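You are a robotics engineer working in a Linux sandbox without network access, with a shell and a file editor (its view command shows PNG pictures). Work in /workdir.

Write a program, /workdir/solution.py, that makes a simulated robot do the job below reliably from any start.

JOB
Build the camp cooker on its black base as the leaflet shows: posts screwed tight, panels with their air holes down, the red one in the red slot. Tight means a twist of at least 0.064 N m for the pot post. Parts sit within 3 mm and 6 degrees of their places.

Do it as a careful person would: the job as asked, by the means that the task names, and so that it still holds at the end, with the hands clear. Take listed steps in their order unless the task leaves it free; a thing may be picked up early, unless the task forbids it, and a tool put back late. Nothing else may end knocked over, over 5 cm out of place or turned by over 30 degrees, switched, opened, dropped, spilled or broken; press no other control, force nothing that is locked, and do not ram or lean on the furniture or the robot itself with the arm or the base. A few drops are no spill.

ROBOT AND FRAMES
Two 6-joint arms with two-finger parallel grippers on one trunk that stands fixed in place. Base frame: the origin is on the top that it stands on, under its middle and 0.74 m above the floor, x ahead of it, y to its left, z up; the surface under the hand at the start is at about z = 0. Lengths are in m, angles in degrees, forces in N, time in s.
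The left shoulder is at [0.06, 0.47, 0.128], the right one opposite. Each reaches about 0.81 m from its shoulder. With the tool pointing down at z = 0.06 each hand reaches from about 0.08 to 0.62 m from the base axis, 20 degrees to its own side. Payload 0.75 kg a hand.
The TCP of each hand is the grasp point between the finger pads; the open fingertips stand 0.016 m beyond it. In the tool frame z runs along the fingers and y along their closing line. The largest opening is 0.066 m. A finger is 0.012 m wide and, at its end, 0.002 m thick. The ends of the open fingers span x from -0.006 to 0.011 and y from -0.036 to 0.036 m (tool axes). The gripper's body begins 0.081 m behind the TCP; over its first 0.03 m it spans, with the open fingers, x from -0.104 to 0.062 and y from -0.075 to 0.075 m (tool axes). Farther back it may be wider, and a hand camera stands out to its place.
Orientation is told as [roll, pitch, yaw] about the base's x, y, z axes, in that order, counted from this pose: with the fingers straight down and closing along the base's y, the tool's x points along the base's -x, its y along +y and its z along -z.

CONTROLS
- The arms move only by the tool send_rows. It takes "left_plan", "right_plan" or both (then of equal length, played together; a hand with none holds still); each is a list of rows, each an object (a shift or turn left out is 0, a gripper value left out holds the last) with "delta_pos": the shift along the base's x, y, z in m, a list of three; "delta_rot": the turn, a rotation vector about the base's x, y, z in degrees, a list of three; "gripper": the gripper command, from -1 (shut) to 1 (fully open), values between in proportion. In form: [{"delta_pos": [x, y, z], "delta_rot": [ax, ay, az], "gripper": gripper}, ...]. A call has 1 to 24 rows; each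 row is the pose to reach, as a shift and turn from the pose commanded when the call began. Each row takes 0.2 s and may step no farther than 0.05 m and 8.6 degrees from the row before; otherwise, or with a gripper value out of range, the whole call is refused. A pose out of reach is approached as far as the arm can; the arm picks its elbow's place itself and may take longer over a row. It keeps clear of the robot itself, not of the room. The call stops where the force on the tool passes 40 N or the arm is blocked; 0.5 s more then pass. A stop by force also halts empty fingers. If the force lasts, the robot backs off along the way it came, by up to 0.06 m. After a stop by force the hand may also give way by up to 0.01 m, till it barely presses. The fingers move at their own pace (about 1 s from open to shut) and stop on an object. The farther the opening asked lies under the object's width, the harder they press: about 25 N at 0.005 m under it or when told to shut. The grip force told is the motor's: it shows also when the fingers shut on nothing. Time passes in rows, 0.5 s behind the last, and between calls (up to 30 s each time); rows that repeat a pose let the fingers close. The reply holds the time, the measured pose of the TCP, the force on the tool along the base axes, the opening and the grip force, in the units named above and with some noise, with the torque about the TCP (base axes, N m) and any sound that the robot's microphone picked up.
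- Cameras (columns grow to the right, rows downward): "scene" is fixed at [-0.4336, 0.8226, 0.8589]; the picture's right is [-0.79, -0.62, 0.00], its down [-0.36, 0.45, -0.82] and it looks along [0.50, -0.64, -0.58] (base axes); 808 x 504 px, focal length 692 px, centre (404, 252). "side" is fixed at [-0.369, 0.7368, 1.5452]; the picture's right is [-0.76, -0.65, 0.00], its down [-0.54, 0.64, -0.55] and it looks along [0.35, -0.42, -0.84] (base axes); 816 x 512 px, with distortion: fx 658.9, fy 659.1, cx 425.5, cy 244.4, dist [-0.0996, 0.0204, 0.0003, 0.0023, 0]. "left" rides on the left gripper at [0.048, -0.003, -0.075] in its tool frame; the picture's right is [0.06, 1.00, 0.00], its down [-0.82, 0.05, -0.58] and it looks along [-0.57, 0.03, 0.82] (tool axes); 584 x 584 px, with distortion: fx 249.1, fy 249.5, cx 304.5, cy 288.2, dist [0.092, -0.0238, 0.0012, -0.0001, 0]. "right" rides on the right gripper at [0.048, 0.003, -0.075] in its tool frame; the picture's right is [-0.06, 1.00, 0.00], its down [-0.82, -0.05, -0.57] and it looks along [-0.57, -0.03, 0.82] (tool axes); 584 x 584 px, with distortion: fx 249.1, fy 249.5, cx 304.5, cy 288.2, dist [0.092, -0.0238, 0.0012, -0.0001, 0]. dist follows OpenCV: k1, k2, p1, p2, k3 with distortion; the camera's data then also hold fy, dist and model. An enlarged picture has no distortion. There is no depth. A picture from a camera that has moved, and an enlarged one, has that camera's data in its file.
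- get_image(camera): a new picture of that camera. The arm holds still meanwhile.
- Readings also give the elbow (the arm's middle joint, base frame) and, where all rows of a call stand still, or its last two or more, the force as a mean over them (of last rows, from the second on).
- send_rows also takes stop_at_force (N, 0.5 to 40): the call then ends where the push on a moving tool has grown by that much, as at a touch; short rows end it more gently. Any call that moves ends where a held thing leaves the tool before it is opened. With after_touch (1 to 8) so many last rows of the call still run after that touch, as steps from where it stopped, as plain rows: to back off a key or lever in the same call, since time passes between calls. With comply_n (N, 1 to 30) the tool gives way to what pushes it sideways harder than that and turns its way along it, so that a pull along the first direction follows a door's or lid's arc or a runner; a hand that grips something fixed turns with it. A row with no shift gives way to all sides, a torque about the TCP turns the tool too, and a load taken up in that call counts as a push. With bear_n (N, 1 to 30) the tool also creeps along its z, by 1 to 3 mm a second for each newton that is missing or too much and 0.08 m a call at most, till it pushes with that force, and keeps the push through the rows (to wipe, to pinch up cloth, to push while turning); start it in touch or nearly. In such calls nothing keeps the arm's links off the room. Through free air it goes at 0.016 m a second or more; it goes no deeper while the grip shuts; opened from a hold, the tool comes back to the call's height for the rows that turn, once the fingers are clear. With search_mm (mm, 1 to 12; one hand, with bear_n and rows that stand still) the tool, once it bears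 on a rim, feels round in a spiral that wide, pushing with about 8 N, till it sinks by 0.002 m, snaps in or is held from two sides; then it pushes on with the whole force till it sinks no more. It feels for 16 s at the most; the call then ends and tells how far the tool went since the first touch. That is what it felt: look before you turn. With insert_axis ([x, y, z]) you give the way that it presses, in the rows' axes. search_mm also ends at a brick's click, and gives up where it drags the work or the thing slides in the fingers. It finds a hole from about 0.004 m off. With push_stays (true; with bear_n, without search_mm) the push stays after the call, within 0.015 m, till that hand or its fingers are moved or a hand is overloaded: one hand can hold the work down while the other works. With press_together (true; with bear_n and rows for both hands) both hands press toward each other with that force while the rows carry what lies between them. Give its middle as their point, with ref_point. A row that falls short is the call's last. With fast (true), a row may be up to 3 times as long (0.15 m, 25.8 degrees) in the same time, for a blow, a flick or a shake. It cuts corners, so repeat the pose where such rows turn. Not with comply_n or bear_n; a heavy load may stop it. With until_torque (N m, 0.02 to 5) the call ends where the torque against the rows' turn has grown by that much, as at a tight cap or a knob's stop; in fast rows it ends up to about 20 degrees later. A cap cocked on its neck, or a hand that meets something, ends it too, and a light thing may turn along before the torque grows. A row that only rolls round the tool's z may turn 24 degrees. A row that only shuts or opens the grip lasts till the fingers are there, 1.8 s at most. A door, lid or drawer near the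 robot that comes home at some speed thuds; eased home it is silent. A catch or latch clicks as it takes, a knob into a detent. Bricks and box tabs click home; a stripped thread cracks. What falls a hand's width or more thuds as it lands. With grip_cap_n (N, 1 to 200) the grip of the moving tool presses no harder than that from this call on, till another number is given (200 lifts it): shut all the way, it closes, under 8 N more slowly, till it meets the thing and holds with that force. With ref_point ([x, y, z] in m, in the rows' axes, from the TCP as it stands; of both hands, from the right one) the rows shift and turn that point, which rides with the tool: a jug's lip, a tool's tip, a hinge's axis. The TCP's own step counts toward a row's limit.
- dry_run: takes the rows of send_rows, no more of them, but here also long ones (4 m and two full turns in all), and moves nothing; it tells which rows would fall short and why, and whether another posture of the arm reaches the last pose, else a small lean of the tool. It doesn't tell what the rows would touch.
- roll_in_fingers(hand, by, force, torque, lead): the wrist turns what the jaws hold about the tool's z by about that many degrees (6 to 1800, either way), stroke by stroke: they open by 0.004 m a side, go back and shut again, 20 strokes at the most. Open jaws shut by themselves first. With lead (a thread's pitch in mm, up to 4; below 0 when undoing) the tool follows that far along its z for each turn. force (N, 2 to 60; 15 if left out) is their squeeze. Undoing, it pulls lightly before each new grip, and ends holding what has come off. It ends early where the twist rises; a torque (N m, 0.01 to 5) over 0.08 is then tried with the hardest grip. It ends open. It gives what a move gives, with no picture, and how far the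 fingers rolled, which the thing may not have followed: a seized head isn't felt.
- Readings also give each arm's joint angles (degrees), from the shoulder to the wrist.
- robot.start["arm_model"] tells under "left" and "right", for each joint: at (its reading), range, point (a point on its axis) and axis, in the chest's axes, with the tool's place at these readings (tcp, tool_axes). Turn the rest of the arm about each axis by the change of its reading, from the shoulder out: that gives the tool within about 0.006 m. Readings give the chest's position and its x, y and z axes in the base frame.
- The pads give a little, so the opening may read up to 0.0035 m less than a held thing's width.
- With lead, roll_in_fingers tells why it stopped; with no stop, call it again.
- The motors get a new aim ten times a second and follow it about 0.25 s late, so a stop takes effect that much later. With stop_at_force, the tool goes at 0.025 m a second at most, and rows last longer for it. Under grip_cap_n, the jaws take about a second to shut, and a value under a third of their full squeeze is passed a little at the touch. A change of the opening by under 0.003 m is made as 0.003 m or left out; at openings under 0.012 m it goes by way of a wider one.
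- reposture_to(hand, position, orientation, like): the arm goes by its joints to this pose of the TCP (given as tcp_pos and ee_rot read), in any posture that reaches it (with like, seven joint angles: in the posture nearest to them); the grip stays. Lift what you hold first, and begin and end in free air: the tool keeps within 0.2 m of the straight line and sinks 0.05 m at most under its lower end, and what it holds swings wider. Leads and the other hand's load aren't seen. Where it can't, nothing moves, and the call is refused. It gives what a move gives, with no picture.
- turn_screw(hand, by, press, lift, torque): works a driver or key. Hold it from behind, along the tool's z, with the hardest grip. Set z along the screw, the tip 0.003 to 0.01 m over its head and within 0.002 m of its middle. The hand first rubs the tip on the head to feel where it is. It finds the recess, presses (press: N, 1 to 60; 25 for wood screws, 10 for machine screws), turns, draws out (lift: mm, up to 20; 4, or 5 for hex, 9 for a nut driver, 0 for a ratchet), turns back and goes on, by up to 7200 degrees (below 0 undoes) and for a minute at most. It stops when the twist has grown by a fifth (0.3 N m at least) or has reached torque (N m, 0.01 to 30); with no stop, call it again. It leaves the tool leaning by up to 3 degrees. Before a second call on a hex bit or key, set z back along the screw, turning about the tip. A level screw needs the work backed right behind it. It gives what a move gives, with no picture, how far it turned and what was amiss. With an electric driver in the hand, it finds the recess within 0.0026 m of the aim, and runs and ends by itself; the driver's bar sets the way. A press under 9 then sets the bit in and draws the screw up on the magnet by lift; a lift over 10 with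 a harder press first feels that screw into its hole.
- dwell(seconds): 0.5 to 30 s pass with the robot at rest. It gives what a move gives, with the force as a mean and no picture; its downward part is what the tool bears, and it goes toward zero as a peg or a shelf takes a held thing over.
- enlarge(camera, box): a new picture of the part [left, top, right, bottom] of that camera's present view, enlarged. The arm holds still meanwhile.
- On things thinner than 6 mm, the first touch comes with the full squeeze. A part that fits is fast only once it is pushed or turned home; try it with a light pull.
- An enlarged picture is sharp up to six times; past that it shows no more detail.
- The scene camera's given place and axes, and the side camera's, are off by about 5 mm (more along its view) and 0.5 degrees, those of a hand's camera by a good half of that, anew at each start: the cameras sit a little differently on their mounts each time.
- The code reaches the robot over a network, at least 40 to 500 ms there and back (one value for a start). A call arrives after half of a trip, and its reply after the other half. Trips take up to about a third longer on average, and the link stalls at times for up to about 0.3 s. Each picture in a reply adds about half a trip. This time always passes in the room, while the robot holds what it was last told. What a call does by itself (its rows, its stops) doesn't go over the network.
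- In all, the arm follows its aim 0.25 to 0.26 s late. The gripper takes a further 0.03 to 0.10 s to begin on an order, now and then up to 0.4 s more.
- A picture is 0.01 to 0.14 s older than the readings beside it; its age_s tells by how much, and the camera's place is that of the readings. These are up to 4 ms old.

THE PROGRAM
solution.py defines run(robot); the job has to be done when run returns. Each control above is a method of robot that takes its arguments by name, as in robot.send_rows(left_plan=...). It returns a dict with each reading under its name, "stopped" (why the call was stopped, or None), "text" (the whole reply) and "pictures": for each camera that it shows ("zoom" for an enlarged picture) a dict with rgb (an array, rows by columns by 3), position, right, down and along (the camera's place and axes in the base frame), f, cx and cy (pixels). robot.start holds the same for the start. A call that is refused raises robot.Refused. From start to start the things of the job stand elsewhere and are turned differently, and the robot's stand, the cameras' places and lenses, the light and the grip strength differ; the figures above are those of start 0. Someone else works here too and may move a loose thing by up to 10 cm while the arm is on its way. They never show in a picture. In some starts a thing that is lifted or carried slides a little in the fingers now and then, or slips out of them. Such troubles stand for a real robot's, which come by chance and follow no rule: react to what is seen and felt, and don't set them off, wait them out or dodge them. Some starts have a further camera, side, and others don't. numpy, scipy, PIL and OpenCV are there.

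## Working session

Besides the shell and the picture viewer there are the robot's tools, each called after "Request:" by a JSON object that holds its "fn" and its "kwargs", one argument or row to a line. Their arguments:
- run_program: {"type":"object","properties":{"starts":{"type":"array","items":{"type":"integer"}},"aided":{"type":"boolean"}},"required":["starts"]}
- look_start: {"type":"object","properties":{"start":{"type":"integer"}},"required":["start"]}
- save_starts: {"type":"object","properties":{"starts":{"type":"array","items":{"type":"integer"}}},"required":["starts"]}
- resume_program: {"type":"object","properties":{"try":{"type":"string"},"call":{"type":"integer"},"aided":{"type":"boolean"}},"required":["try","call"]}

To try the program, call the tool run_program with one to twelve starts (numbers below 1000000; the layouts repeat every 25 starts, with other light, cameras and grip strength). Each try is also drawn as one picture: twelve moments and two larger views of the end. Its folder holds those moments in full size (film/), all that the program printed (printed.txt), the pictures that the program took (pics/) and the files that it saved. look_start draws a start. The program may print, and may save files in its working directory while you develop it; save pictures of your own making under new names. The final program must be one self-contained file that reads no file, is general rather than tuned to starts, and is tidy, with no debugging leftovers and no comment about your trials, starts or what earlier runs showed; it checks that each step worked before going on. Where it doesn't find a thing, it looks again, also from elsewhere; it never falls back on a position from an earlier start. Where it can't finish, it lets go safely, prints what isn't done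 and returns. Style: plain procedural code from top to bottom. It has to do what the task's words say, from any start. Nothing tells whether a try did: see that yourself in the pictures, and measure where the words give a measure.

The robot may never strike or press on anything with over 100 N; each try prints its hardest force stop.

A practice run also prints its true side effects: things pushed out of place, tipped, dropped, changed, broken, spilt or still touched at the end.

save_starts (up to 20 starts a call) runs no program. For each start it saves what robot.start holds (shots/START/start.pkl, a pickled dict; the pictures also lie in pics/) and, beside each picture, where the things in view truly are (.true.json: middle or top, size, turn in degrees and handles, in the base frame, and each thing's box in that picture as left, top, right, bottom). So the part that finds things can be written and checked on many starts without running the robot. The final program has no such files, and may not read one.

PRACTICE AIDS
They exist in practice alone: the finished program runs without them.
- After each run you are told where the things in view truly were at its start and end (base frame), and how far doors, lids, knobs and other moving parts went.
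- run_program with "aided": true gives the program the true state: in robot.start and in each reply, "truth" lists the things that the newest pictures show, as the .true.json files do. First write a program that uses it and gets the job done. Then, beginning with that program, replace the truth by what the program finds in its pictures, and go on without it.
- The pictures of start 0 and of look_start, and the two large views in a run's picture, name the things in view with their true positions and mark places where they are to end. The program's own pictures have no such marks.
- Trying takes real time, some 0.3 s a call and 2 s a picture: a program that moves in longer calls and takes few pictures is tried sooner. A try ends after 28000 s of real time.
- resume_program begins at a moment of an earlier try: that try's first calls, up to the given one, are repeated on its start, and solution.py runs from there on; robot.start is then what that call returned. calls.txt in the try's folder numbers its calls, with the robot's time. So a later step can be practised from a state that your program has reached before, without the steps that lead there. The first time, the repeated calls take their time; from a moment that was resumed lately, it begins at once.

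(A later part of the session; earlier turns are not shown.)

Request:
{"fn": "run_program", "kwargs": {
  "starts": [361,362,363,364,365,366,367,368,369,370,371,372]
}}

```text
start 361: the program ran to its end; ended at 1576 s after 870 calls; force stops 0; side effects: none; picture: runs/063_start361/film.png
truly, at the start (base frame, m): priming pan middle [0.178, -0.161, 0.016], turned -175.0 degrees; red can stove middle [0.43, -0.22, 0.032], turned -90.0 degrees; copper filler cover middle [0.34, -0.22, 0.018], turned -90.0 degrees; pot ring middle [0.199, -0.319, 0.02], turned -33.0 degrees; blue brew pot middle [0.41, -0.359, 0.044], turned -90.0 degrees; blue brew lid middle [0.246, 0.375, 0.022], turned 99.0 degrees; low windscreen panel middle [0.4, 0.1, 0.032], turned 0.0 degrees; tall windscreen panel middle [0.4, 0.148, 0.052], turned 0.0 degrees; tall windscreen panel middle [0.4, 0.193, 0.052], turned 0.0 degrees; tall windscreen panel middle [0.4, 0.238, 0.052], turned 0.0 degrees; tall windscreen panel middle [0.4, 0.283, 0.052], turned 0.0 degrees; tall windscreen panel middle [0.4, 0.328, 0.052], turned 0.0 degrees; pot post middle [0.265, 0.095, 0.051], turned -90.0 degrees; pot post middle [0.265, 0.15, 0.051], turned -90.0 degrees; pot post middle [0.265, 0.205, 0.051], turned -90.0 degrees; cooker base middle [0.335, -0.055, 0.02], turned -90.0 degrees
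truly, at the end (base frame, m): priming pan middle [0.334, -0.056, 0.027], turned -147.0 degrees; red can stove middle [0.336, -0.055, 0.044], turned 152.0 degrees; copper filler cover middle [0.336, -0.056, 0.07], turned 12.0 degrees; pot ring middle [0.334, -0.056, 0.1], turned -90.0 degrees; blue brew pot middle [0.335, -0.071, 0.128], turned -90.0 degrees; blue brew lid middle [0.334, -0.057, 0.171], turned -126.0 degrees; low windscreen panel middle [0.256, -0.058, 0.042], turned -89.0 degrees; tall windscreen panel middle [0.374, -0.123, 0.062], turned -149.0 degrees; tall windscreen panel middle [0.296, -0.125, 0.062], turned -29.0 degrees; tall windscreen panel middle [0.412, -0.056, 0.062], turned -89.0 degrees; tall windscreen panel middle [0.372, 0.012, 0.062], turned -29.0 degrees; tall windscreen panel middle [0.295, 0.011, 0.062], turned -149.0 degrees; pot post middle [0.311, -0.097, 0.061], turned -118.0 degrees; pot post middle [0.381, -0.056, 0.061], turned -72.0 degrees; pot post middle [0.31, -0.016, 0.061], turned -103.0 degrees; green camp t-shirt middle [0.596, -0.485, 0.035], its own corners (two of the hem, then the upper outer ends) [[0.677, -0.489, 0.002], [0.601, -0.508, 0.001], [0.58, -0.386, 0.001], [0.657, -0.558, 0.003]], the middle of its top edge [0.504, -0.432, 0.002], 17% lying open
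the pot does not show in the fingers
The cooker is built.

start 362: the program ran to its end; ended at 1426 s after 856 calls; force stops 0; side effects: none; picture: runs/063_start362/film.png
truly, at the start (base frame, m): priming pan middle [0.176, -0.087, 0.015], turned 71.0 degrees; red can stove middle [0.43, -0.22, 0.032], turned -90.0 degrees; copper filler cover middle [0.353, -0.252, 0.018], turned -146.0 degrees; pot ring middle [0.209, -0.368, 0.02], turned -67.0 degrees; blue brew pot middle [0.41, -0.36, 0.044], turned -90.0 degrees; blue brew lid middle [0.258, 0.373, 0.023], turned 156.0 degrees; low windscreen panel middle [0.4, 0.1, 0.032], turned 0.0 degrees; tall windscreen panel middle [0.4, 0.147, 0.052], turned 0.0 degrees; tall windscreen panel middle [0.4, 0.192, 0.052], turned 0.0 degrees; tall windscreen panel middle [0.4, 0.237, 0.052], turned 0.0 degrees; tall windscreen panel middle [0.4, 0.282, 0.052], turned 0.0 degrees; tall windscreen panel middle [0.4, 0.327, 0.052], turned 0.0 degrees; pot post middle [0.265, 0.095, 0.051], turned -90.0 degrees; pot post middle [0.265, 0.15, 0.051], turned -90.0 degrees; pot post middle [0.265, 0.205, 0.051], turned -90.0 degrees; cooker base middle [0.335, -0.055, 0.02], turned -90.0 degrees
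truly, at the end (base frame, m): priming pan middle [0.334, -0.057, 0.027], turned 103.0 degrees; red can stove middle [0.335, -0.056, 0.044], turned -119.0 degrees; copper filler cover middle [0.335, -0.057, 0.07], turned -84.0 degrees; pot ring middle [0.335, -0.057, 0.1], turned 31.0 degrees; blue brew pot middle [0.334, -0.072, 0.128], turned -90.0 degrees; blue brew lid middle [0.333, -0.056, 0.171], turned -22.0 degrees; low windscreen panel middle [0.256, -0.059, 0.042], turned -89.0 degrees; tall windscreen panel middle [0.374, -0.124, 0.062], turned -148.0 degrees; tall windscreen panel middle [0.296, -0.125, 0.062], turned -28.0 degrees; tall windscreen panel middle [0.412, -0.056, 0.062], turned -89.0 degrees; tall windscreen panel middle [0.372, 0.011, 0.062], turned -28.0 degrees; tall windscreen panel middle [0.293, 0.009, 0.062], turned -148.0 degrees; pot post middle [0.311, -0.098, 0.061], turned -130.0 degrees; pot post middle [0.381, -0.056, 0.061], turned -72.0 degrees; pot post middle [0.31, -0.017, 0.061], turned -88.0 degrees; green camp t-shirt middle [0.596, -0.485, 0.035], its own corners (two of the hem, then the upper outer ends) [[0.677, -0.49, 0.002], [0.601, -0.508, 0.001], [0.58, -0.386, 0.001], [0.657, -0.558, 0.003]], the middle of its top edge [0.504, -0.433, 0.002], 17% lying open
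The cooker is built.

start 363: the program ran to its end; ended at 1417 s after 869 calls; force stops 0; side effects: none; picture: runs/063_start363/film.png
truly, at the start (base frame, m): priming pan middle [0.25, -0.17, 0.017], turned -90.0 degrees; red can stove middle [0.411, -0.197, 0.032], turned -168.0 degrees; copper filler cover middle [0.34, -0.17, 0.018], turned -90.0 degrees; pot ring middle [0.235, -0.31, 0.02], turned 85.0 degrees; blue brew pot middle [0.41, -0.309, 0.044], turned -90.0 degrees; blue brew lid middle [0.231, 0.441, 0.02], turned -41.0 degrees; low windscreen panel middle [0.4, 0.15, 0.032], turned 0.0 degrees; tall windscreen panel middle [0.4, 0.198, 0.052], turned 0.0 degrees; tall windscreen panel middle [0.4, 0.243, 0.052], turned 0.0 degrees; tall windscreen panel middle [0.4, 0.288, 0.052], turned 0.0 degrees; tall windscreen panel middle [0.4, 0.333, 0.052], turned 0.0 degrees; tall windscreen panel middle [0.4, 0.378, 0.052], turned 0.0 degrees; pot post middle [0.265, 0.145, 0.051], turned -90.0 degrees; pot post middle [0.265, 0.2, 0.051], turned -90.0 degrees; pot post middle [0.265, 0.255, 0.051], turned -90.0 degrees; cooker base middle [0.335, -0.005, 0.02], turned -90.0 degrees
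truly, at the end (base frame, m): priming pan middle [0.335, -0.007, 0.027], turned -81.0 degrees; red can stove middle [0.335, -0.007, 0.044], turned -63.0 degrees; copper filler cover middle [0.334, -0.009, 0.07], turned -46.0 degrees; pot ring middle [0.334, -0.006, 0.1], turned 149.0 degrees; blue brew pot middle [0.334, -0.023, 0.128], turned -92.0 degrees; blue brew lid middle [0.336, -0.008, 0.171], turned 18.0 degrees; low windscreen panel middle [0.256, -0.006, 0.042], turned -90.0 degrees; tall windscreen panel middle [0.372, -0.076, 0.062], turned -150.0 degrees; tall windscreen panel middle [0.294, -0.074, 0.062], turned -30.0 degrees; tall windscreen panel middle [0.412, -0.009, 0.062], turned -90.0 degrees; tall windscreen panel middle [0.375, 0.059, 0.062], turned -30.0 degrees; tall windscreen panel middle [0.296, 0.061, 0.062], turned -150.0 degrees; pot post middle [0.31, -0.048, 0.061], turned -88.0 degrees; pot post middle [0.381, -0.008, 0.061], turned -122.0 degrees; pot post middle [0.311, 0.034, 0.061], turned -105.0 degrees; green camp t-shirt middle [0.596, -0.435, 0.035], its own corners (two of the hem, then the upper outer ends) [[0.677, -0.439, 0.002], [0.601, -0.458, 0.001], [0.58, -0.336, 0.001], [0.657, -0.508, 0.003]], the middle of its top edge [0.504, -0.382, 0.002], 17% lying open
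The cooker is built.

start 364: the program ran to its end; ended at 1657 s after 967 calls; force stops 0; side effects: none; picture: runs/063_start364/film.png
truly, at the start (base frame, m): priming pan middle [0.183, -0.114, 0.017], turned -25.0 degrees; red can stove middle [0.4, -0.255, 0.032], turned -90.0 degrees; copper filler cover middle [0.34, -0.22, 0.018], turned -90.0 degrees; pot ring middle [0.204, -0.325, 0.02], turned 87.0 degrees; blue brew pot middle [0.41, -0.359, 0.044], turned -90.0 degrees; blue brew lid middle [0.221, 0.298, 0.024], turned -172.0 degrees; low windscreen panel middle [0.4, 0.1, 0.032], turned 0.0 degrees; tall windscreen panel middle [0.4, 0.148, 0.052], turned 0.0 degrees; tall windscreen panel middle [0.4, 0.193, 0.052], turned 0.0 degrees; tall windscreen panel middle [0.4, 0.238, 0.052], turned 0.0 degrees; tall windscreen panel middle [0.4, 0.283, 0.052], turned 0.0 degrees; tall windscreen panel middle [0.4, 0.328, 0.052], turned 0.0 degrees; pot post middle [0.265, 0.095, 0.051], turned -90.0 degrees; pot post middle [0.265, 0.15, 0.051], turned -90.0 degrees; pot post middle [0.265, 0.205, 0.051], turned -90.0 degrees; cooker base middle [0.335, -0.055, 0.02], turned -90.0 degrees
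truly, at the end (base frame, m): priming pan middle [0.334, -0.056, 0.027], turned 39.0 degrees; red can stove middle [0.334, -0.057, 0.044], turned 93.0 degrees; copper filler cover middle [0.336, -0.057, 0.07], turned 15.0 degrees; pot ring middle [0.333, -0.057, 0.1], turned 30.0 degrees; blue brew pot middle [0.335, -0.072, 0.128], turned -90.0 degrees; blue brew lid middle [0.334, -0.057, 0.171], turned -52.0 degrees; low windscreen panel middle [0.256, -0.056, 0.042], turned -90.0 degrees; tall windscreen panel middle [0.373, -0.124, 0.062], turned -150.0 degrees; tall windscreen panel middle [0.294, -0.124, 0.062], turned -30.0 degrees; tall windscreen panel middle [0.412, -0.058, 0.062], turned -89.0 degrees; tall windscreen panel middle [0.373, 0.011, 0.062], turned -29.0 degrees; tall windscreen panel middle [0.294, 0.01, 0.062], turned -149.0 degrees; pot post middle [0.31, -0.098, 0.061], turned -121.0 degrees; pot post middle [0.381, -0.057, 0.061], turned -60.0 degrees; pot post middle [0.31, -0.016, 0.061], turned -105.0 degrees; cooker base middle [0.334, -0.057, 0.02], turned -90.0 degrees
the stove is not where it was
The cooker is built.

start 365: the program ran to its end; ended at 1687 s after 1053 calls; force stops 0; side effects: none; picture: runs/063_start365/film.png
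truly, at the start (base frame, m): priming pan middle [0.15, -0.129, 0.008], turned 76.0 degrees; red can stove middle [0.43, -0.22, 0.032], turned -90.0 degrees; copper filler cover middle [0.34, -0.22, 0.018], turned -90.0 degrees; pot ring middle [0.223, -0.368, 0.02], turned -25.0 degrees; blue brew pot middle [0.41, -0.36, 0.044], turned -90.0 degrees; blue brew lid middle [0.158, 0.277, 0.02], turned -98.0 degrees; low windscreen panel middle [0.4, 0.1, 0.032], turned 0.0 degrees; tall windscreen panel middle [0.4, 0.147, 0.052], turned 0.0 degrees; tall windscreen panel middle [0.4, 0.192, 0.052], turned 0.0 degrees; tall windscreen panel middle [0.4, 0.237, 0.052], turned 0.0 degrees; tall windscreen panel middle [0.4, 0.282, 0.052], turned 0.0 degrees; tall windscreen panel middle [0.4, 0.327, 0.052], turned 0.0 degrees; pot post middle [0.265, 0.095, 0.051], turned -90.0 degrees; pot post middle [0.265, 0.15, 0.051], turned -90.0 degrees; pot post middle [0.265, 0.205, 0.051], turned -90.0 degrees; cooker base middle [0.335, -0.055, 0.02], turned -90.0 degrees
truly, at the end (base frame, m): priming pan middle [0.335, -0.056, 0.027], turned 103.0 degrees; red can stove middle [0.335, -0.057, 0.044], turned 63.0 degrees; copper filler cover middle [0.334, -0.057, 0.07], turned -59.0 degrees; pot ring middle [0.335, -0.057, 0.1], turned 31.0 degrees; blue brew pot middle [0.335, -0.072, 0.128], turned -87.0 degrees; blue brew lid middle [0.335, -0.058, 0.171], turned -6.0 degrees; low windscreen panel middle [0.257, -0.058, 0.042], turned -89.0 degrees; tall windscreen panel middle [0.374, -0.124, 0.062], turned -149.0 degrees; tall windscreen panel middle [0.296, -0.124, 0.062], turned -29.0 degrees; tall windscreen panel middle [0.413, -0.056, 0.062], turned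 -89.0 degrees; tall windscreen panel middle [0.373, 0.012, 0.062], turned -29.0 degrees; tall windscreen panel middle [0.295, 0.011, 0.062], turned -149.0 degrees; pot post middle [0.311, -0.097, 0.061], turned -120.0 degrees; pot post middle [0.382, -0.056, 0.061], turned -74.0 degrees; pot post middle [0.311, -0.016, 0.061], turned -120.0 degrees; green camp t-shirt middle [0.596, -0.485, 0.035], its own corners (two of the hem, then the upper outer ends) [[0.677, -0.49, 0.002], [0.601, -0.508, 0.001], [0.58, -0.386, 0.001], [0.657, -0.558, 0.003]], the middle of its top edge [0.504, -0.433, 0.002], 17% lying open
ring: the ring was not found
ring: the ring was not found
the ring is not where it was
The cooker is built.

start 366: the program ran to its end; ended at 1649 s after 910 calls; force stops 0; side effects: none; picture: runs/063_start366/film.png
truly, at the start (base frame, m): priming pan middle [0.175, -0.153, 0.015], turned 180.0 degrees; red can stove middle [0.418, -0.257, 0.032], turned 172.0 degrees; copper filler cover middle [0.34, -0.22, 0.018], turned -90.0 degrees; pot ring middle [0.214, -0.339, 0.02], turned 161.0 degrees; blue brew pot middle [0.41, -0.36, 0.044], turned -90.0 degrees; blue brew lid middle [0.157, 0.265, 0.02], turned 105.0 degrees; low windscreen panel middle [0.4, 0.1, 0.032], turned 0.0 degrees; tall windscreen panel middle [0.4, 0.147, 0.052], turned 0.0 degrees; tall windscreen panel middle [0.4, 0.192, 0.052], turned 0.0 degrees; tall windscreen panel middle [0.4, 0.237, 0.052], turned 0.0 degrees; tall windscreen panel middle [0.4, 0.282, 0.052], turned 0.0 degrees; tall windscreen panel middle [0.4, 0.327, 0.052], turned 0.0 degrees; pot post middle [0.265, 0.095, 0.051], turned -90.0 degrees; pot post middle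 [0.265, 0.15, 0.051], turned -90.0 degrees; pot post middle [0.265, 0.205, 0.051], turned -90.0 degrees; cooker base middle [0.335, -0.055, 0.02], turned -90.0 degrees
truly, at the end (base frame, m): priming pan middle [0.335, -0.056, 0.027], turned -148.0 degrees; red can stove middle [0.335, -0.056, 0.044], turned 99.0 degrees; copper filler cover middle [0.334, -0.057, 0.07], turned -43.0 degrees; pot ring middle [0.334, -0.056, 0.1], turned 151.0 degrees; blue brew pot middle [0.336, -0.071, 0.128], turned -89.0 degrees; blue brew lid middle [0.335, -0.056, 0.171], turned 44.0 degrees; low windscreen panel middle [0.257, -0.057, 0.042], turned -89.0 degrees; tall windscreen panel middle [0.374, -0.123, 0.062], turned -149.0 degrees; tall windscreen panel middle [0.297, -0.124, 0.062], turned -29.0 degrees; tall windscreen panel middle [0.412, -0.055, 0.062], turned -89.0 degrees; tall windscreen panel middle [0.372, 0.012, 0.062], turned -29.0 degrees; tall windscreen panel middle [0.295, 0.012, 0.062], turned -149.0 degrees; pot post middle [0.311, -0.097, 0.061], turned -119.0 degrees; pot post middle [0.381, -0.055, 0.061], turned 87.0 degrees; pot post middle [0.31, -0.015, 0.061], turned -123.0 degrees; green camp t-shirt middle [0.596, -0.485, 0.035], its own corners (two of the hem, then the upper outer ends) [[0.677, -0.49, 0.002], [0.601, -0.508, 0.001], [0.58, -0.386, 0.001], [0.657, -0.558, 0.003]], the middle of its top edge [0.504, -0.433, 0.002], 17% lying open
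The cooker is built.

start 367: the program ran to its end; ended at 1291 s after 606 calls; force stops 0; side effects: none; picture: runs/063_start367/film.png
truly, at the start (base frame, m): priming pan middle [0.171, -0.083, 0.014], turned -71.0 degrees; red can stove middle [0.43, -0.22, 0.032], turned -90.0 degrees; copper filler cover middle [0.34, -0.22, 0.018], turned -90.0 degrees; pot ring middle [0.193, -0.292, 0.02], turned -50.0 degrees; blue brew pot middle [0.41, -0.36, 0.044], turned -90.0 degrees; blue brew lid middle [0.235, 0.356, 0.024], turned 120.0 degrees; low windscreen panel middle [0.4, 0.1, 0.032], turned 0.0 degrees; tall windscreen panel middle [0.4, 0.147, 0.052], turned 0.0 degrees; tall windscreen panel middle [0.4, 0.192, 0.052], turned 0.0 degrees; tall windscreen panel middle [0.4, 0.237, 0.052], turned 0.0 degrees; tall windscreen panel middle [0.4, 0.282, 0.052], turned 0.0 degrees; tall windscreen panel middle [0.4, 0.327, 0.052], turned 0.0 degrees; pot post middle [0.265, 0.095, 0.051], turned -90.0 degrees; pot post middle [0.265, 0.15, 0.051], turned -90.0 degrees; pot post middle [0.265, 0.205, 0.051], turned -90.0 degrees; cooker base middle [0.335, -0.055, 0.02], turned -90.0 degrees
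truly, at the end (base frame, m): priming pan middle [0.335, -0.057, 0.027], turned 16.0 degrees; red can stove middle [0.335, -0.056, 0.044], turned -81.0 degrees; copper filler cover middle [0.335, -0.056, 0.07], turned 0.0 degrees; pot ring middle [0.335, -0.055, 0.1], turned -89.0 degrees; blue brew pot middle [0.41, -0.36, 0.044], turned -90.0 degrees; blue brew lid middle [0.235, 0.356, 0.024], turned 120.0 degrees; low windscreen panel middle [0.4, 0.1, 0.032], turned 0.0 degrees; tall windscreen panel middle [0.374, -0.123, 0.062], turned -149.0 degrees; tall windscreen panel middle [0.296, -0.124, 0.062], turned -29.0 degrees; tall windscreen panel middle [0.328, 0.205, 0.017], turned -17.0 degrees; tall windscreen panel middle [0.4, 0.284, 0.051], turned 0.0 degrees; tall windscreen panel middle [0.4, 0.329, 0.051], turned 0.0 degrees; pot post middle [0.311, -0.097, 0.061], turned -124.0 degrees; pot post middle [0.382, -0.056, 0.061], turned -76.0 degrees; pot post middle [0.311, -0.015, 0.061], turned -120.0 degrees; cooker base middle [0.335, -0.056, 0.02], turned -90.0 degrees
a part slipped out of the left hand
tall panel at 0 degrees: no hand can bring the tall panel to its seat
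tall panel at 0 degrees: no hand can bring the tall panel to its seat
tall panel at 0 degrees: no hand can bring the tall panel to its seat
tall panel at 0 degrees: no hand can bring the tall panel to its seat
Not done: tall panel at 0 degrees, tall panel at 60 degrees, tall panel at 120 degrees, red panel, standing the panels upright, pot, lid, the last check.

start 368: the program ran to its end; ended at 1541 s after 879 calls; force stops 0; side effects: none; picture: runs/063_start368/film.png
truly, at the start (base frame, m): priming pan middle [0.163, -0.127, 0.013], turned 31.0 degrees; red can stove middle [0.43, -0.17, 0.032], turned -90.0 degrees; copper filler cover middle [0.34, -0.17, 0.018], turned -90.0 degrees; pot ring middle [0.177, -0.334, 0.019], turned 64.0 degrees; blue brew pot middle [0.41, -0.309, 0.044], turned -90.0 degrees; blue brew lid middle [0.227, 0.377, 0.024], turned -45.0 degrees; low windscreen panel middle [0.4, 0.15, 0.032], turned 0.0 degrees; tall windscreen panel middle [0.4, 0.198, 0.052], turned 0.0 degrees; tall windscreen panel middle [0.4, 0.243, 0.052], turned 0.0 degrees; tall windscreen panel middle [0.4, 0.288, 0.052], turned 0.0 degrees; tall windscreen panel middle [0.4, 0.333, 0.052], turned 0.0 degrees; tall windscreen panel middle [0.4, 0.378, 0.052], turned 0.0 degrees; pot post middle [0.265, 0.145, 0.051], turned -90.0 degrees; pot post middle [0.265, 0.2, 0.051], turned -90.0 degrees; pot post middle [0.265, 0.255, 0.051], turned -90.0 degrees; cooker base middle [0.335, -0.005, 0.02], turned -90.0 degrees
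truly, at the end (base frame, m): priming pan middle [0.334, -0.005, 0.027], turned 63.0 degrees; red can stove middle [0.333, -0.006, 0.044], turned -1.0 degrees; copper filler cover middle [0.334, -0.005, 0.07], turned -92.0 degrees; pot ring middle [0.334, -0.006, 0.1], turned 149.0 degrees; blue brew pot middle [0.334, -0.021, 0.128], turned -91.0 degrees; blue brew lid middle [0.334, -0.007, 0.171], turned 59.0 degrees; low windscreen panel middle [0.257, -0.006, 0.042], turned -90.0 degrees; tall windscreen panel middle [0.373, -0.074, 0.062], turned 30.0 degrees; tall windscreen panel middle [0.295, -0.073, 0.062], turned 150.0 degrees; tall windscreen panel middle [0.412, -0.008, 0.062], turned -90.0 degrees; tall windscreen panel middle [0.374, 0.061, 0.062], turned -30.0 degrees; tall windscreen panel middle [0.296, 0.061, 0.062], turned 30.0 degrees; pot post middle [0.311, -0.047, 0.061], turned 160.0 degrees; pot post middle [0.381, -0.007, 0.061], turned 99.0 degrees; pot post middle [0.311, 0.035, 0.061], turned -144.0 degrees; green camp t-shirt middle [0.596, -0.435, 0.035], its own corners (two of the hem, then the upper outer ends) [[0.677, -0.439, 0.002], [0.601, -0.458, 0.001], [0.58, -0.336, 0.001], [0.657, -0.508, 0.003]], the middle of its top edge [0.504, -0.382, 0.002], 17% lying open
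a part slipped out of the left hand
a part slipped out of the left hand
The cooker is built.

start 369: the program ran to its end; ended at 1822 s after 963 calls; force stops 0; side effects: none; picture: runs/063_start369/film.png
truly, at the start (base frame, m): priming pan middle [0.189, -0.143, 0.017], turned 97.0 degrees; red can stove middle [0.43, -0.22, 0.032], turned -90.0 degrees; copper filler cover middle [0.34, -0.22, 0.018], turned -90.0 degrees; pot ring middle [0.222, -0.399, 0.02], turned -72.0 degrees; blue brew pot middle [0.41, -0.359, 0.044], turned -90.0 degrees; blue brew lid middle [0.234, 0.39, 0.02], turned 30.0 degrees; low windscreen panel middle [0.4, 0.1, 0.032], turned 0.0 degrees; tall windscreen panel middle [0.4, 0.148, 0.052], turned 0.0 degrees; tall windscreen panel middle [0.4, 0.193, 0.052], turned 0.0 degrees; tall windscreen panel middle [0.4, 0.238, 0.052], turned 0.0 degrees; tall windscreen panel middle [0.4, 0.283, 0.052], turned 0.0 degrees; tall windscreen panel middle [0.4, 0.328, 0.052], turned 0.0 degrees; pot post middle [0.265, 0.095, 0.051], turned -90.0 degrees; pot post middle [0.265, 0.15, 0.051], turned -90.0 degrees; pot post middle [0.265, 0.205, 0.051], turned -90.0 degrees; cooker base middle [0.335, -0.055, 0.02], turned -90.0 degrees
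truly, at the end (base frame, m): priming pan middle [0.333, -0.055, 0.027], turned 143.0 degrees; red can stove middle [0.334, -0.055, 0.044], turned -29.0 degrees; copper filler cover middle [0.333, -0.054, 0.07], turned -44.0 degrees; pot ring middle [0.334, -0.056, 0.1], turned 31.0 degrees; blue brew pot middle [0.335, -0.07, 0.128], turned -89.0 degrees; blue brew lid middle [0.335, -0.056, 0.171], turned -179.0 degrees; low windscreen panel middle [0.256, -0.057, 0.042], turned -89.0 degrees; tall windscreen panel middle [0.373, -0.123, 0.062], turned -149.0 degrees; tall windscreen panel middle [0.296, -0.124, 0.062], turned -29.0 degrees; tall windscreen panel middle [0.412, -0.055, 0.062], turned -89.0 degrees; tall windscreen panel middle [0.373, 0.012, 0.062], turned -29.0 degrees; tall windscreen panel middle [0.294, 0.011, 0.062], turned -149.0 degrees; pot post middle [0.311, -0.097, 0.061], turned -120.0 degrees; pot post middle [0.381, -0.055, 0.061], turned -75.0 degrees; pot post middle [0.31, -0.015, 0.061], turned -120.0 degrees; cooker base middle [0.334, -0.056, 0.02], turned -89.0 degrees
The cooker is built.

start 370: the program ran to its end; ended at 1420 s after 834 calls; force stops 0; side effects: none; picture: runs/063_start370/film.png
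truly, at the start (base frame, m): priming pan middle [0.182, -0.201, 0.016], turned -111.0 degrees; red can stove middle [0.438, -0.252, 0.032], turned -68.0 degrees; copper filler cover middle [0.459, -0.116, 0.018], turned -170.0 degrees; pot ring middle [0.229, -0.367, 0.02], turned 71.0 degrees; blue brew pot middle [0.41, -0.359, 0.044], turned -90.0 degrees; blue brew lid middle [0.19, 0.294, 0.024], turned 37.0 degrees; low windscreen panel middle [0.4, 0.1, 0.032], turned 0.0 degrees; tall windscreen panel middle [0.4, 0.148, 0.052], turned 0.0 degrees; tall windscreen panel middle [0.4, 0.193, 0.052], turned 0.0 degrees; tall windscreen panel middle [0.4, 0.238, 0.052], turned 0.0 degrees; tall windscreen panel middle [0.4, 0.283, 0.052], turned 0.0 degrees; tall windscreen panel middle [0.4, 0.328, 0.052], turned 0.0 degrees; pot post middle [0.265, 0.095, 0.051], turned -90.0 degrees; pot post middle [0.265, 0.15, 0.051], turned -90.0 degrees; pot post middle [0.265, 0.205, 0.051], turned -90.0 degrees; cooker base middle [0.335, -0.055, 0.02], turned -90.0 degrees
truly, at the end (base frame, m): priming pan middle [0.334, -0.057, 0.027], turned -73.0 degrees; red can stove middle [0.335, -0.056, 0.044], turned -97.0 degrees; pot ring middle [0.334, -0.056, 0.1], turned 31.0 degrees; blue brew pot middle [0.335, -0.07, 0.128], turned -89.0 degrees; blue brew lid middle [0.334, -0.056, 0.171], turned -155.0 degrees; low windscreen panel middle [0.256, -0.057, 0.042], turned -89.0 degrees; tall windscreen panel middle [0.373, -0.123, 0.062], turned -148.0 degrees; tall windscreen panel middle [0.296, -0.124, 0.062], turned -29.0 degrees; tall windscreen panel middle [0.412, -0.055, 0.062], turned -89.0 degrees; tall windscreen panel middle [0.371, 0.013, 0.062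], turned -29.0 degrees; tall windscreen panel middle [0.294, 0.011, 0.062], turned -149.0 degrees; pot post middle [0.311, -0.097, 0.061], turned -122.0 degrees; pot post middle [0.381, -0.055, 0.061], turned -58.0 degrees; pot post middle [0.31, -0.016, 0.061], turned -120.0 degrees; cooker base middle [0.334, -0.056, 0.02], turned -89.0 degrees; green camp t-shirt middle [0.596, -0.485, 0.035], its own corners (two of the hem, then the upper outer ends) [[0.677, -0.489, 0.002], [0.601, -0.508, 0.001], [0.58, -0.386, 0.001], [0.657, -0.558, 0.003]], the middle of its top edge [0.504, -0.432, 0.002], 17% lying open
the pot does not show in the fingers
The cooker is built.

start 371: the program ran to its end; ended at 1405 s after 825 calls; force stops 0; side effects: none; picture: runs/063_start371/film.png
truly, at the start (base frame, m): priming pan middle [0.164, -0.096, 0.013], turned -87.0 degrees; red can stove middle [0.422, -0.249, 0.032], turned -87.0 degrees; copper filler cover middle [0.34, -0.22, 0.018], turned -90.0 degrees; pot ring middle [0.224, -0.337, 0.02], turned -166.0 degrees; blue brew pot middle [0.41, -0.36, 0.044], turned -90.0 degrees; blue brew lid middle [0.165, 0.263, 0.021], turned 165.0 degrees; low windscreen panel middle [0.4, 0.1, 0.032], turned 0.0 degrees; tall windscreen panel middle [0.4, 0.147, 0.052], turned 0.0 degrees; tall windscreen panel middle [0.4, 0.192, 0.052], turned 0.0 degrees; tall windscreen panel middle [0.4, 0.237, 0.052], turned 0.0 degrees; tall windscreen panel middle [0.4, 0.282, 0.052], turned 0.0 degrees; tall windscreen panel middle [0.4, 0.327, 0.052], turned 0.0 degrees; pot post middle [0.265, 0.095, 0.051], turned -90.0 degrees; pot post middle [0.265, 0.15, 0.051], turned -90.0 degrees; pot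 post middle [0.265, 0.205, 0.051], turned -90.0 degrees; cooker base middle [0.335, -0.055, 0.02], turned -90.0 degrees
truly, at the end (base frame, m): priming pan middle [0.335, -0.057, 0.027], turned -169.0 degrees; red can stove middle [0.336, -0.057, 0.044], turned 152.0 degrees; copper filler cover middle [0.336, -0.056, 0.07], turned -46.0 degrees; pot ring middle [0.336, -0.057, 0.1], turned 150.0 degrees; blue brew pot middle [0.334, -0.072, 0.128], turned -91.0 degrees; blue brew lid middle [0.334, -0.057, 0.171], turned 105.0 degrees; low windscreen panel middle [0.257, -0.056, 0.042], turned -90.0 degrees; tall windscreen panel middle [0.374, -0.125, 0.062], turned -150.0 degrees; tall windscreen panel middle [0.295, -0.124, 0.062], turned -30.0 degrees; tall windscreen panel middle [0.413, -0.058, 0.062], turned -90.0 degrees; tall windscreen panel middle [0.375, 0.01, 0.062], turned -30.0 degrees; tall windscreen panel middle [0.296, 0.01, 0.062], turned -150.0 degrees; pot post middle [0.311, -0.098, 0.061], turned -124.0 degrees; pot post middle [0.382, -0.058, 0.061], turned -75.0 degrees; pot post middle [0.312, -0.016, 0.061], turned -105.0 degrees; green camp t-shirt middle [0.596, -0.485, 0.035], its own corners (two of the hem, then the upper outer ends) [[0.677, -0.49, 0.002], [0.601, -0.508, 0.001], [0.58, -0.386, 0.001], [0.657, -0.558, 0.003]], the middle of its top edge [0.504, -0.433, 0.002], 17% lying open
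the pan is not where it was
The cooker is built.

start 372: the program ran to its end; ended at 1612 s after 927 calls; force stops 0; side effects: none; picture: runs/063_start372/film.png
truly, at the start (base frame, m): priming pan middle [0.173, -0.043, 0.015], turned 48.0 degrees; red can stove middle [0.43, -0.17, 0.032], turned -90.0 degrees; copper filler cover middle [0.34, -0.17, 0.018], turned -90.0 degrees; pot ring middle [0.207, -0.358, 0.02], turned 57.0 degrees; blue brew pot middle [0.41, -0.31, 0.044], turned -90.0 degrees; blue brew lid middle [0.229, 0.367, 0.024], turned -33.0 degrees; low windscreen panel middle [0.4, 0.15, 0.032], turned 0.0 degrees; tall windscreen panel middle [0.4, 0.197, 0.052], turned 0.0 degrees; tall windscreen panel middle [0.4, 0.242, 0.052], turned 0.0 degrees; tall windscreen panel middle [0.4, 0.287, 0.052], turned 0.0 degrees; tall windscreen panel middle [0.4, 0.332, 0.052], turned 0.0 degrees; tall windscreen panel middle [0.4, 0.377, 0.052], turned 0.0 degrees; pot post middle [0.265, 0.145, 0.051], turned -90.0 degrees; pot post middle [0.265, 0.2, 0.051], turned -90.0 degrees; pot post middle [0.265, 0.255, 0.051], turned -90.0 degrees; cooker base middle [0.335, -0.005, 0.02], turned -90.0 degrees
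truly, at the end (base frame, m): priming pan middle [0.334, -0.005, 0.027], turned 87.0 degrees; red can stove middle [0.334, -0.005, 0.044], turned -14.0 degrees; copper filler cover middle [0.336, -0.004, 0.07], turned -10.0 degrees; pot ring middle [0.335, -0.006, 0.1], turned 150.0 degrees; blue brew pot middle [0.334, -0.021, 0.128], turned -90.0 degrees; blue brew lid middle [0.335, -0.007, 0.171], turned 58.0 degrees; low windscreen panel middle [0.257, -0.006, 0.042], turned -90.0 degrees; tall windscreen panel middle [0.374, -0.073, 0.062], turned 31.0 degrees; tall windscreen panel middle [0.296, -0.073, 0.062], turned -30.0 degrees; tall windscreen panel middle [0.413, -0.006, 0.062], turned -90.0 degrees; tall windscreen panel middle [0.373, 0.062, 0.062], turned -30.0 degrees; tall windscreen panel middle [0.295, 0.062, 0.062], turned -150.0 degrees; pot post middle [0.311, -0.046, 0.061], turned -104.0 degrees; pot post middle [0.382, -0.006, 0.061], turned -122.0 degrees; pot post middle [0.311, 0.035, 0.061], turned -105.0 degrees; green camp t-shirt middle [0.596, -0.435, 0.035], its own corners (two of the hem, then the upper outer ends) [[0.677, -0.44, 0.002], [0.601, -0.458, 0.001], [0.58, -0.336, 0.001], [0.657, -0.508, 0.003]], the middle of its top edge [0.504, -0.383, 0.002], 17% lying open
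The cooker is built.
```

```bash
cd /workdir && cmp solution.py keep/clean_063.py && echo same && wc -l solution.py && python -c "import ast;ast.parse(open('solution.py').read())" && grep -n "open(\|pickle\|truth\|imwrite\|\.save(" solution.py | head; ls -d runs/063* 
```

```text
same
2020 solution.py
runs/063_start361
runs/063_start362
runs/063_start363
runs/063_start364
runs/063_start365
runs/063_start366
runs/063_start367
runs/063_start368
runs/063_start369
runs/063_start370
runs/063_start371
runs/063_start372
```

```bash
cd /workdir && for d in runs/063_start*; do echo "== $d"; ls $d | tr '\n' ' '; echo; tail -n 12 $d/printed.txt; done 2>/dev/null | cut -c1-220
```

```text
== runs/063_start361
calls.txt film film.png pics printed.txt solution.py 
the pot does not show in the fingers
The cooker is built.
== runs/063_start362
calls.txt film film.png pics printed.txt solution.py 
The cooker is built.
== runs/063_start363
calls.txt film film.png pics printed.txt solution.py 
The cooker is built.
== runs/063_start364
calls.txt film film.png pics printed.txt solution.py 
the stove is not where it was
The cooker is built.
== runs/063_start365
calls.txt film film.png pics printed.txt solution.py 
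ring: the ring was not found
ring: the ring was not found
the ring is not where it was
The cooker is built.
== runs/063_start366
calls.txt film film.png pics printed.txt solution.py 
The cooker is built.
== runs/063_start367
calls.txt film film.png pics printed.txt solution.py 
a part slipped out of the left hand
tall panel at 0 degrees: no hand can bring the tall panel to its seat
tall panel at 0 degrees: no hand can bring the tall panel to its seat
tall panel at 0 degrees: no hand can bring the tall panel to its seat
tall panel at 0 degrees: no hand can bring the tall panel to its seat
Not done: tall panel at 0 degrees, tall panel at 60 degrees, tall panel at 120 degrees, red panel, standing the panels upright, pot, lid, the last check.
== runs/063_start368
calls.txt film film.png pics printed.txt solution.py 
a part slipped out of the left hand
a part slipped out of the left hand
The cooker is built.
== runs/063_start369
calls.txt film film.png pics printed.txt solution.py 
The cooker is built.
== runs/063_start370
calls.txt film film.png pics printed.txt solution.py 
the pot does not show in the fingers
The cooker is built.
== runs/063_start371
calls.txt film film.png pics printed.txt solution.py 
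the pan is not where it was
The cooker is built.
== runs/063_start372
calls.txt film film.png pics printed.txt solution.py 
The cooker is built.
```

View /workdir/runs/063_start370/film.png

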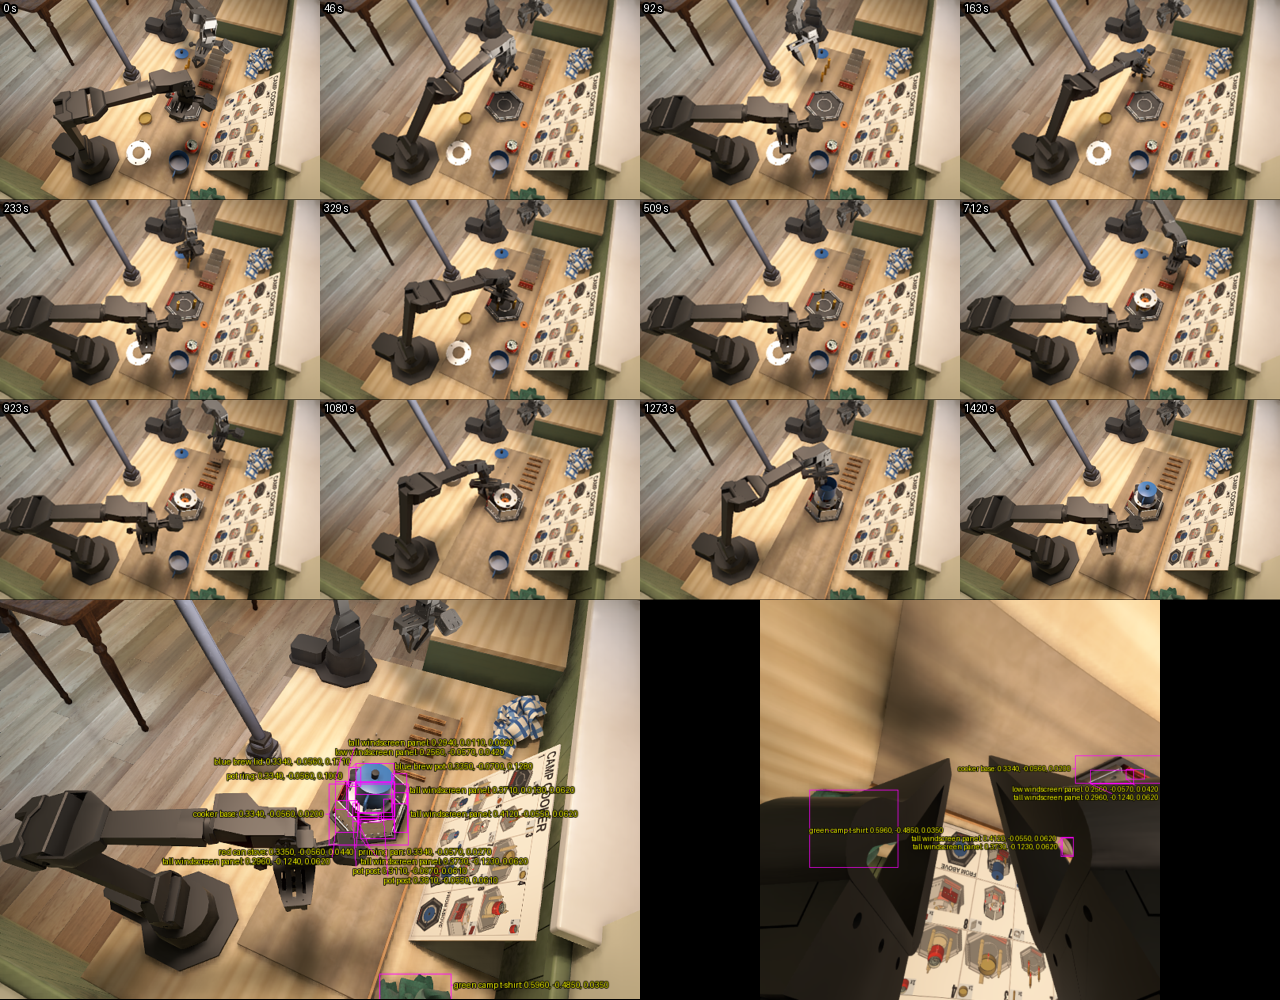

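```bash
cd /workdir && ls runs/063_start370/film; ls runs/063_start370/pics | grep png | tail -n 30; ls runs/063_start370/pics | grep -c png; grep -n "cover" solution.py | cut -c1-170; sed -n 1,60p solution.py
```

```text
00_0s.png
01_46s.png
02_92s.png
03_163s.png
04_233s.png
05_329s.png
06_509s.png
07_712s.png
08_923s.png
09_1080s.png
10_1273s.png
11_1420s.png
810_zoom.png
814_zoom.png
816_zoom.png
817_zoom.png
820_zoom.png
824_zoom.png
825_zoom.png
830_zoom.png
834_zoom.png
837_zoom.png
838_zoom.png
841_zoom.png
845_zoom.png
846_zoom.png
852_zoom.png
853_zoom.png
856_zoom.png
857_zoom.png
860_zoom.png
861_zoom.png
865_zoom.png
866_zoom.png
870_zoom.png
871_zoom.png
875_zoom.png
876_zoom.png
880_zoom.png
881_zoom.png
887_zoom.png
888_zoom.png
290
521:COVER = lathe("cover", [(18.5, 1.9, 30), (6, 1.9, 18), (5.35, 17, 17)],
651:        covered = in_the_way(view, points, POT, pose) | hidden_by(POT, pose, 3 * points - 2 * eye, eye)
653:        blues.append(((blue - red) / (blue + red + 20))[in_picture(view, spots) & ~covered])
1784:HOSTS = {"stove": "pan", "cover": "stove", "lid": "pot"}
1861:def recover(plan, part):
1914:            recover(plan, part)
1954:            recover(plan, part)
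1987:          ("cover", fit_part, COVER, shift(z=PLATE + 0.0424)),
1988:          ("checking the stove", check_work, "stove", "cover"),
"""Builds the camp cooker with two soft arms, guided by the hand cameras."""
import itertools
from types import SimpleNamespace

import cv2
import numpy as np
from numpy.linalg import inv, norm
from scipy.spatial import ConvexHull
from scipy.spatial.transform import Rotation

MM = 0.001
DEG = np.pi / 180
FINGERS_DOWN = np.diag([-1.0, 1.0, -1.0])
JOINTS = [0, 1, 3, 4, 5, 6]
WIDEST = 0.066
EMPTY = 0.00025
TIP = 0.0166
PAD = np.array([0.003, 0, 0.010])
CAMERA = np.array([0.048, 0, -0.075])
BODY = np.array(list(itertools.product(np.linspace(-0.104, 0.08, 8), np.linspace(-0.075, 0.075, 6), (-0.081, -0.14))))
CROSS = np.array([(x, y, z) for x in range(-110, 71, 10) for y in range(-75, 76, 10) for z in range(-149, -78, 10)
                  if abs(y) < 30 or (abs(x) < 35 and z > -120)]) * MM
MAT = 0.009
TRUNK = 0.05
LEAFLET_EDGE = 0.46

cell = SimpleNamespace()
dice = np.random.default_rng(0)


class Trouble(Exception):
    """A step did not work."""


class Lost(Trouble):
    """A part is not where it was: somebody has moved it, or it has slipped out of the fingers."""


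# ---------------------------------------------------------------- geometry


def turn(vector):
    """Rotation matrix of a rotation vector."""
    return cv2.Rodrigues(np.array(vector, float))[0]


def frame(rotation=None, origin=(0, 0, 0)):
    pose = np.eye(4)
    pose[:3, 3] = origin
    if rotation is not None:
        pose[:3, :3] = rotation
    return pose


def shift(x=0.0, y=0.0, z=0.0):
    return frame(origin=(x, y, z))


def spin(angle):
    """A turn about z."""
```

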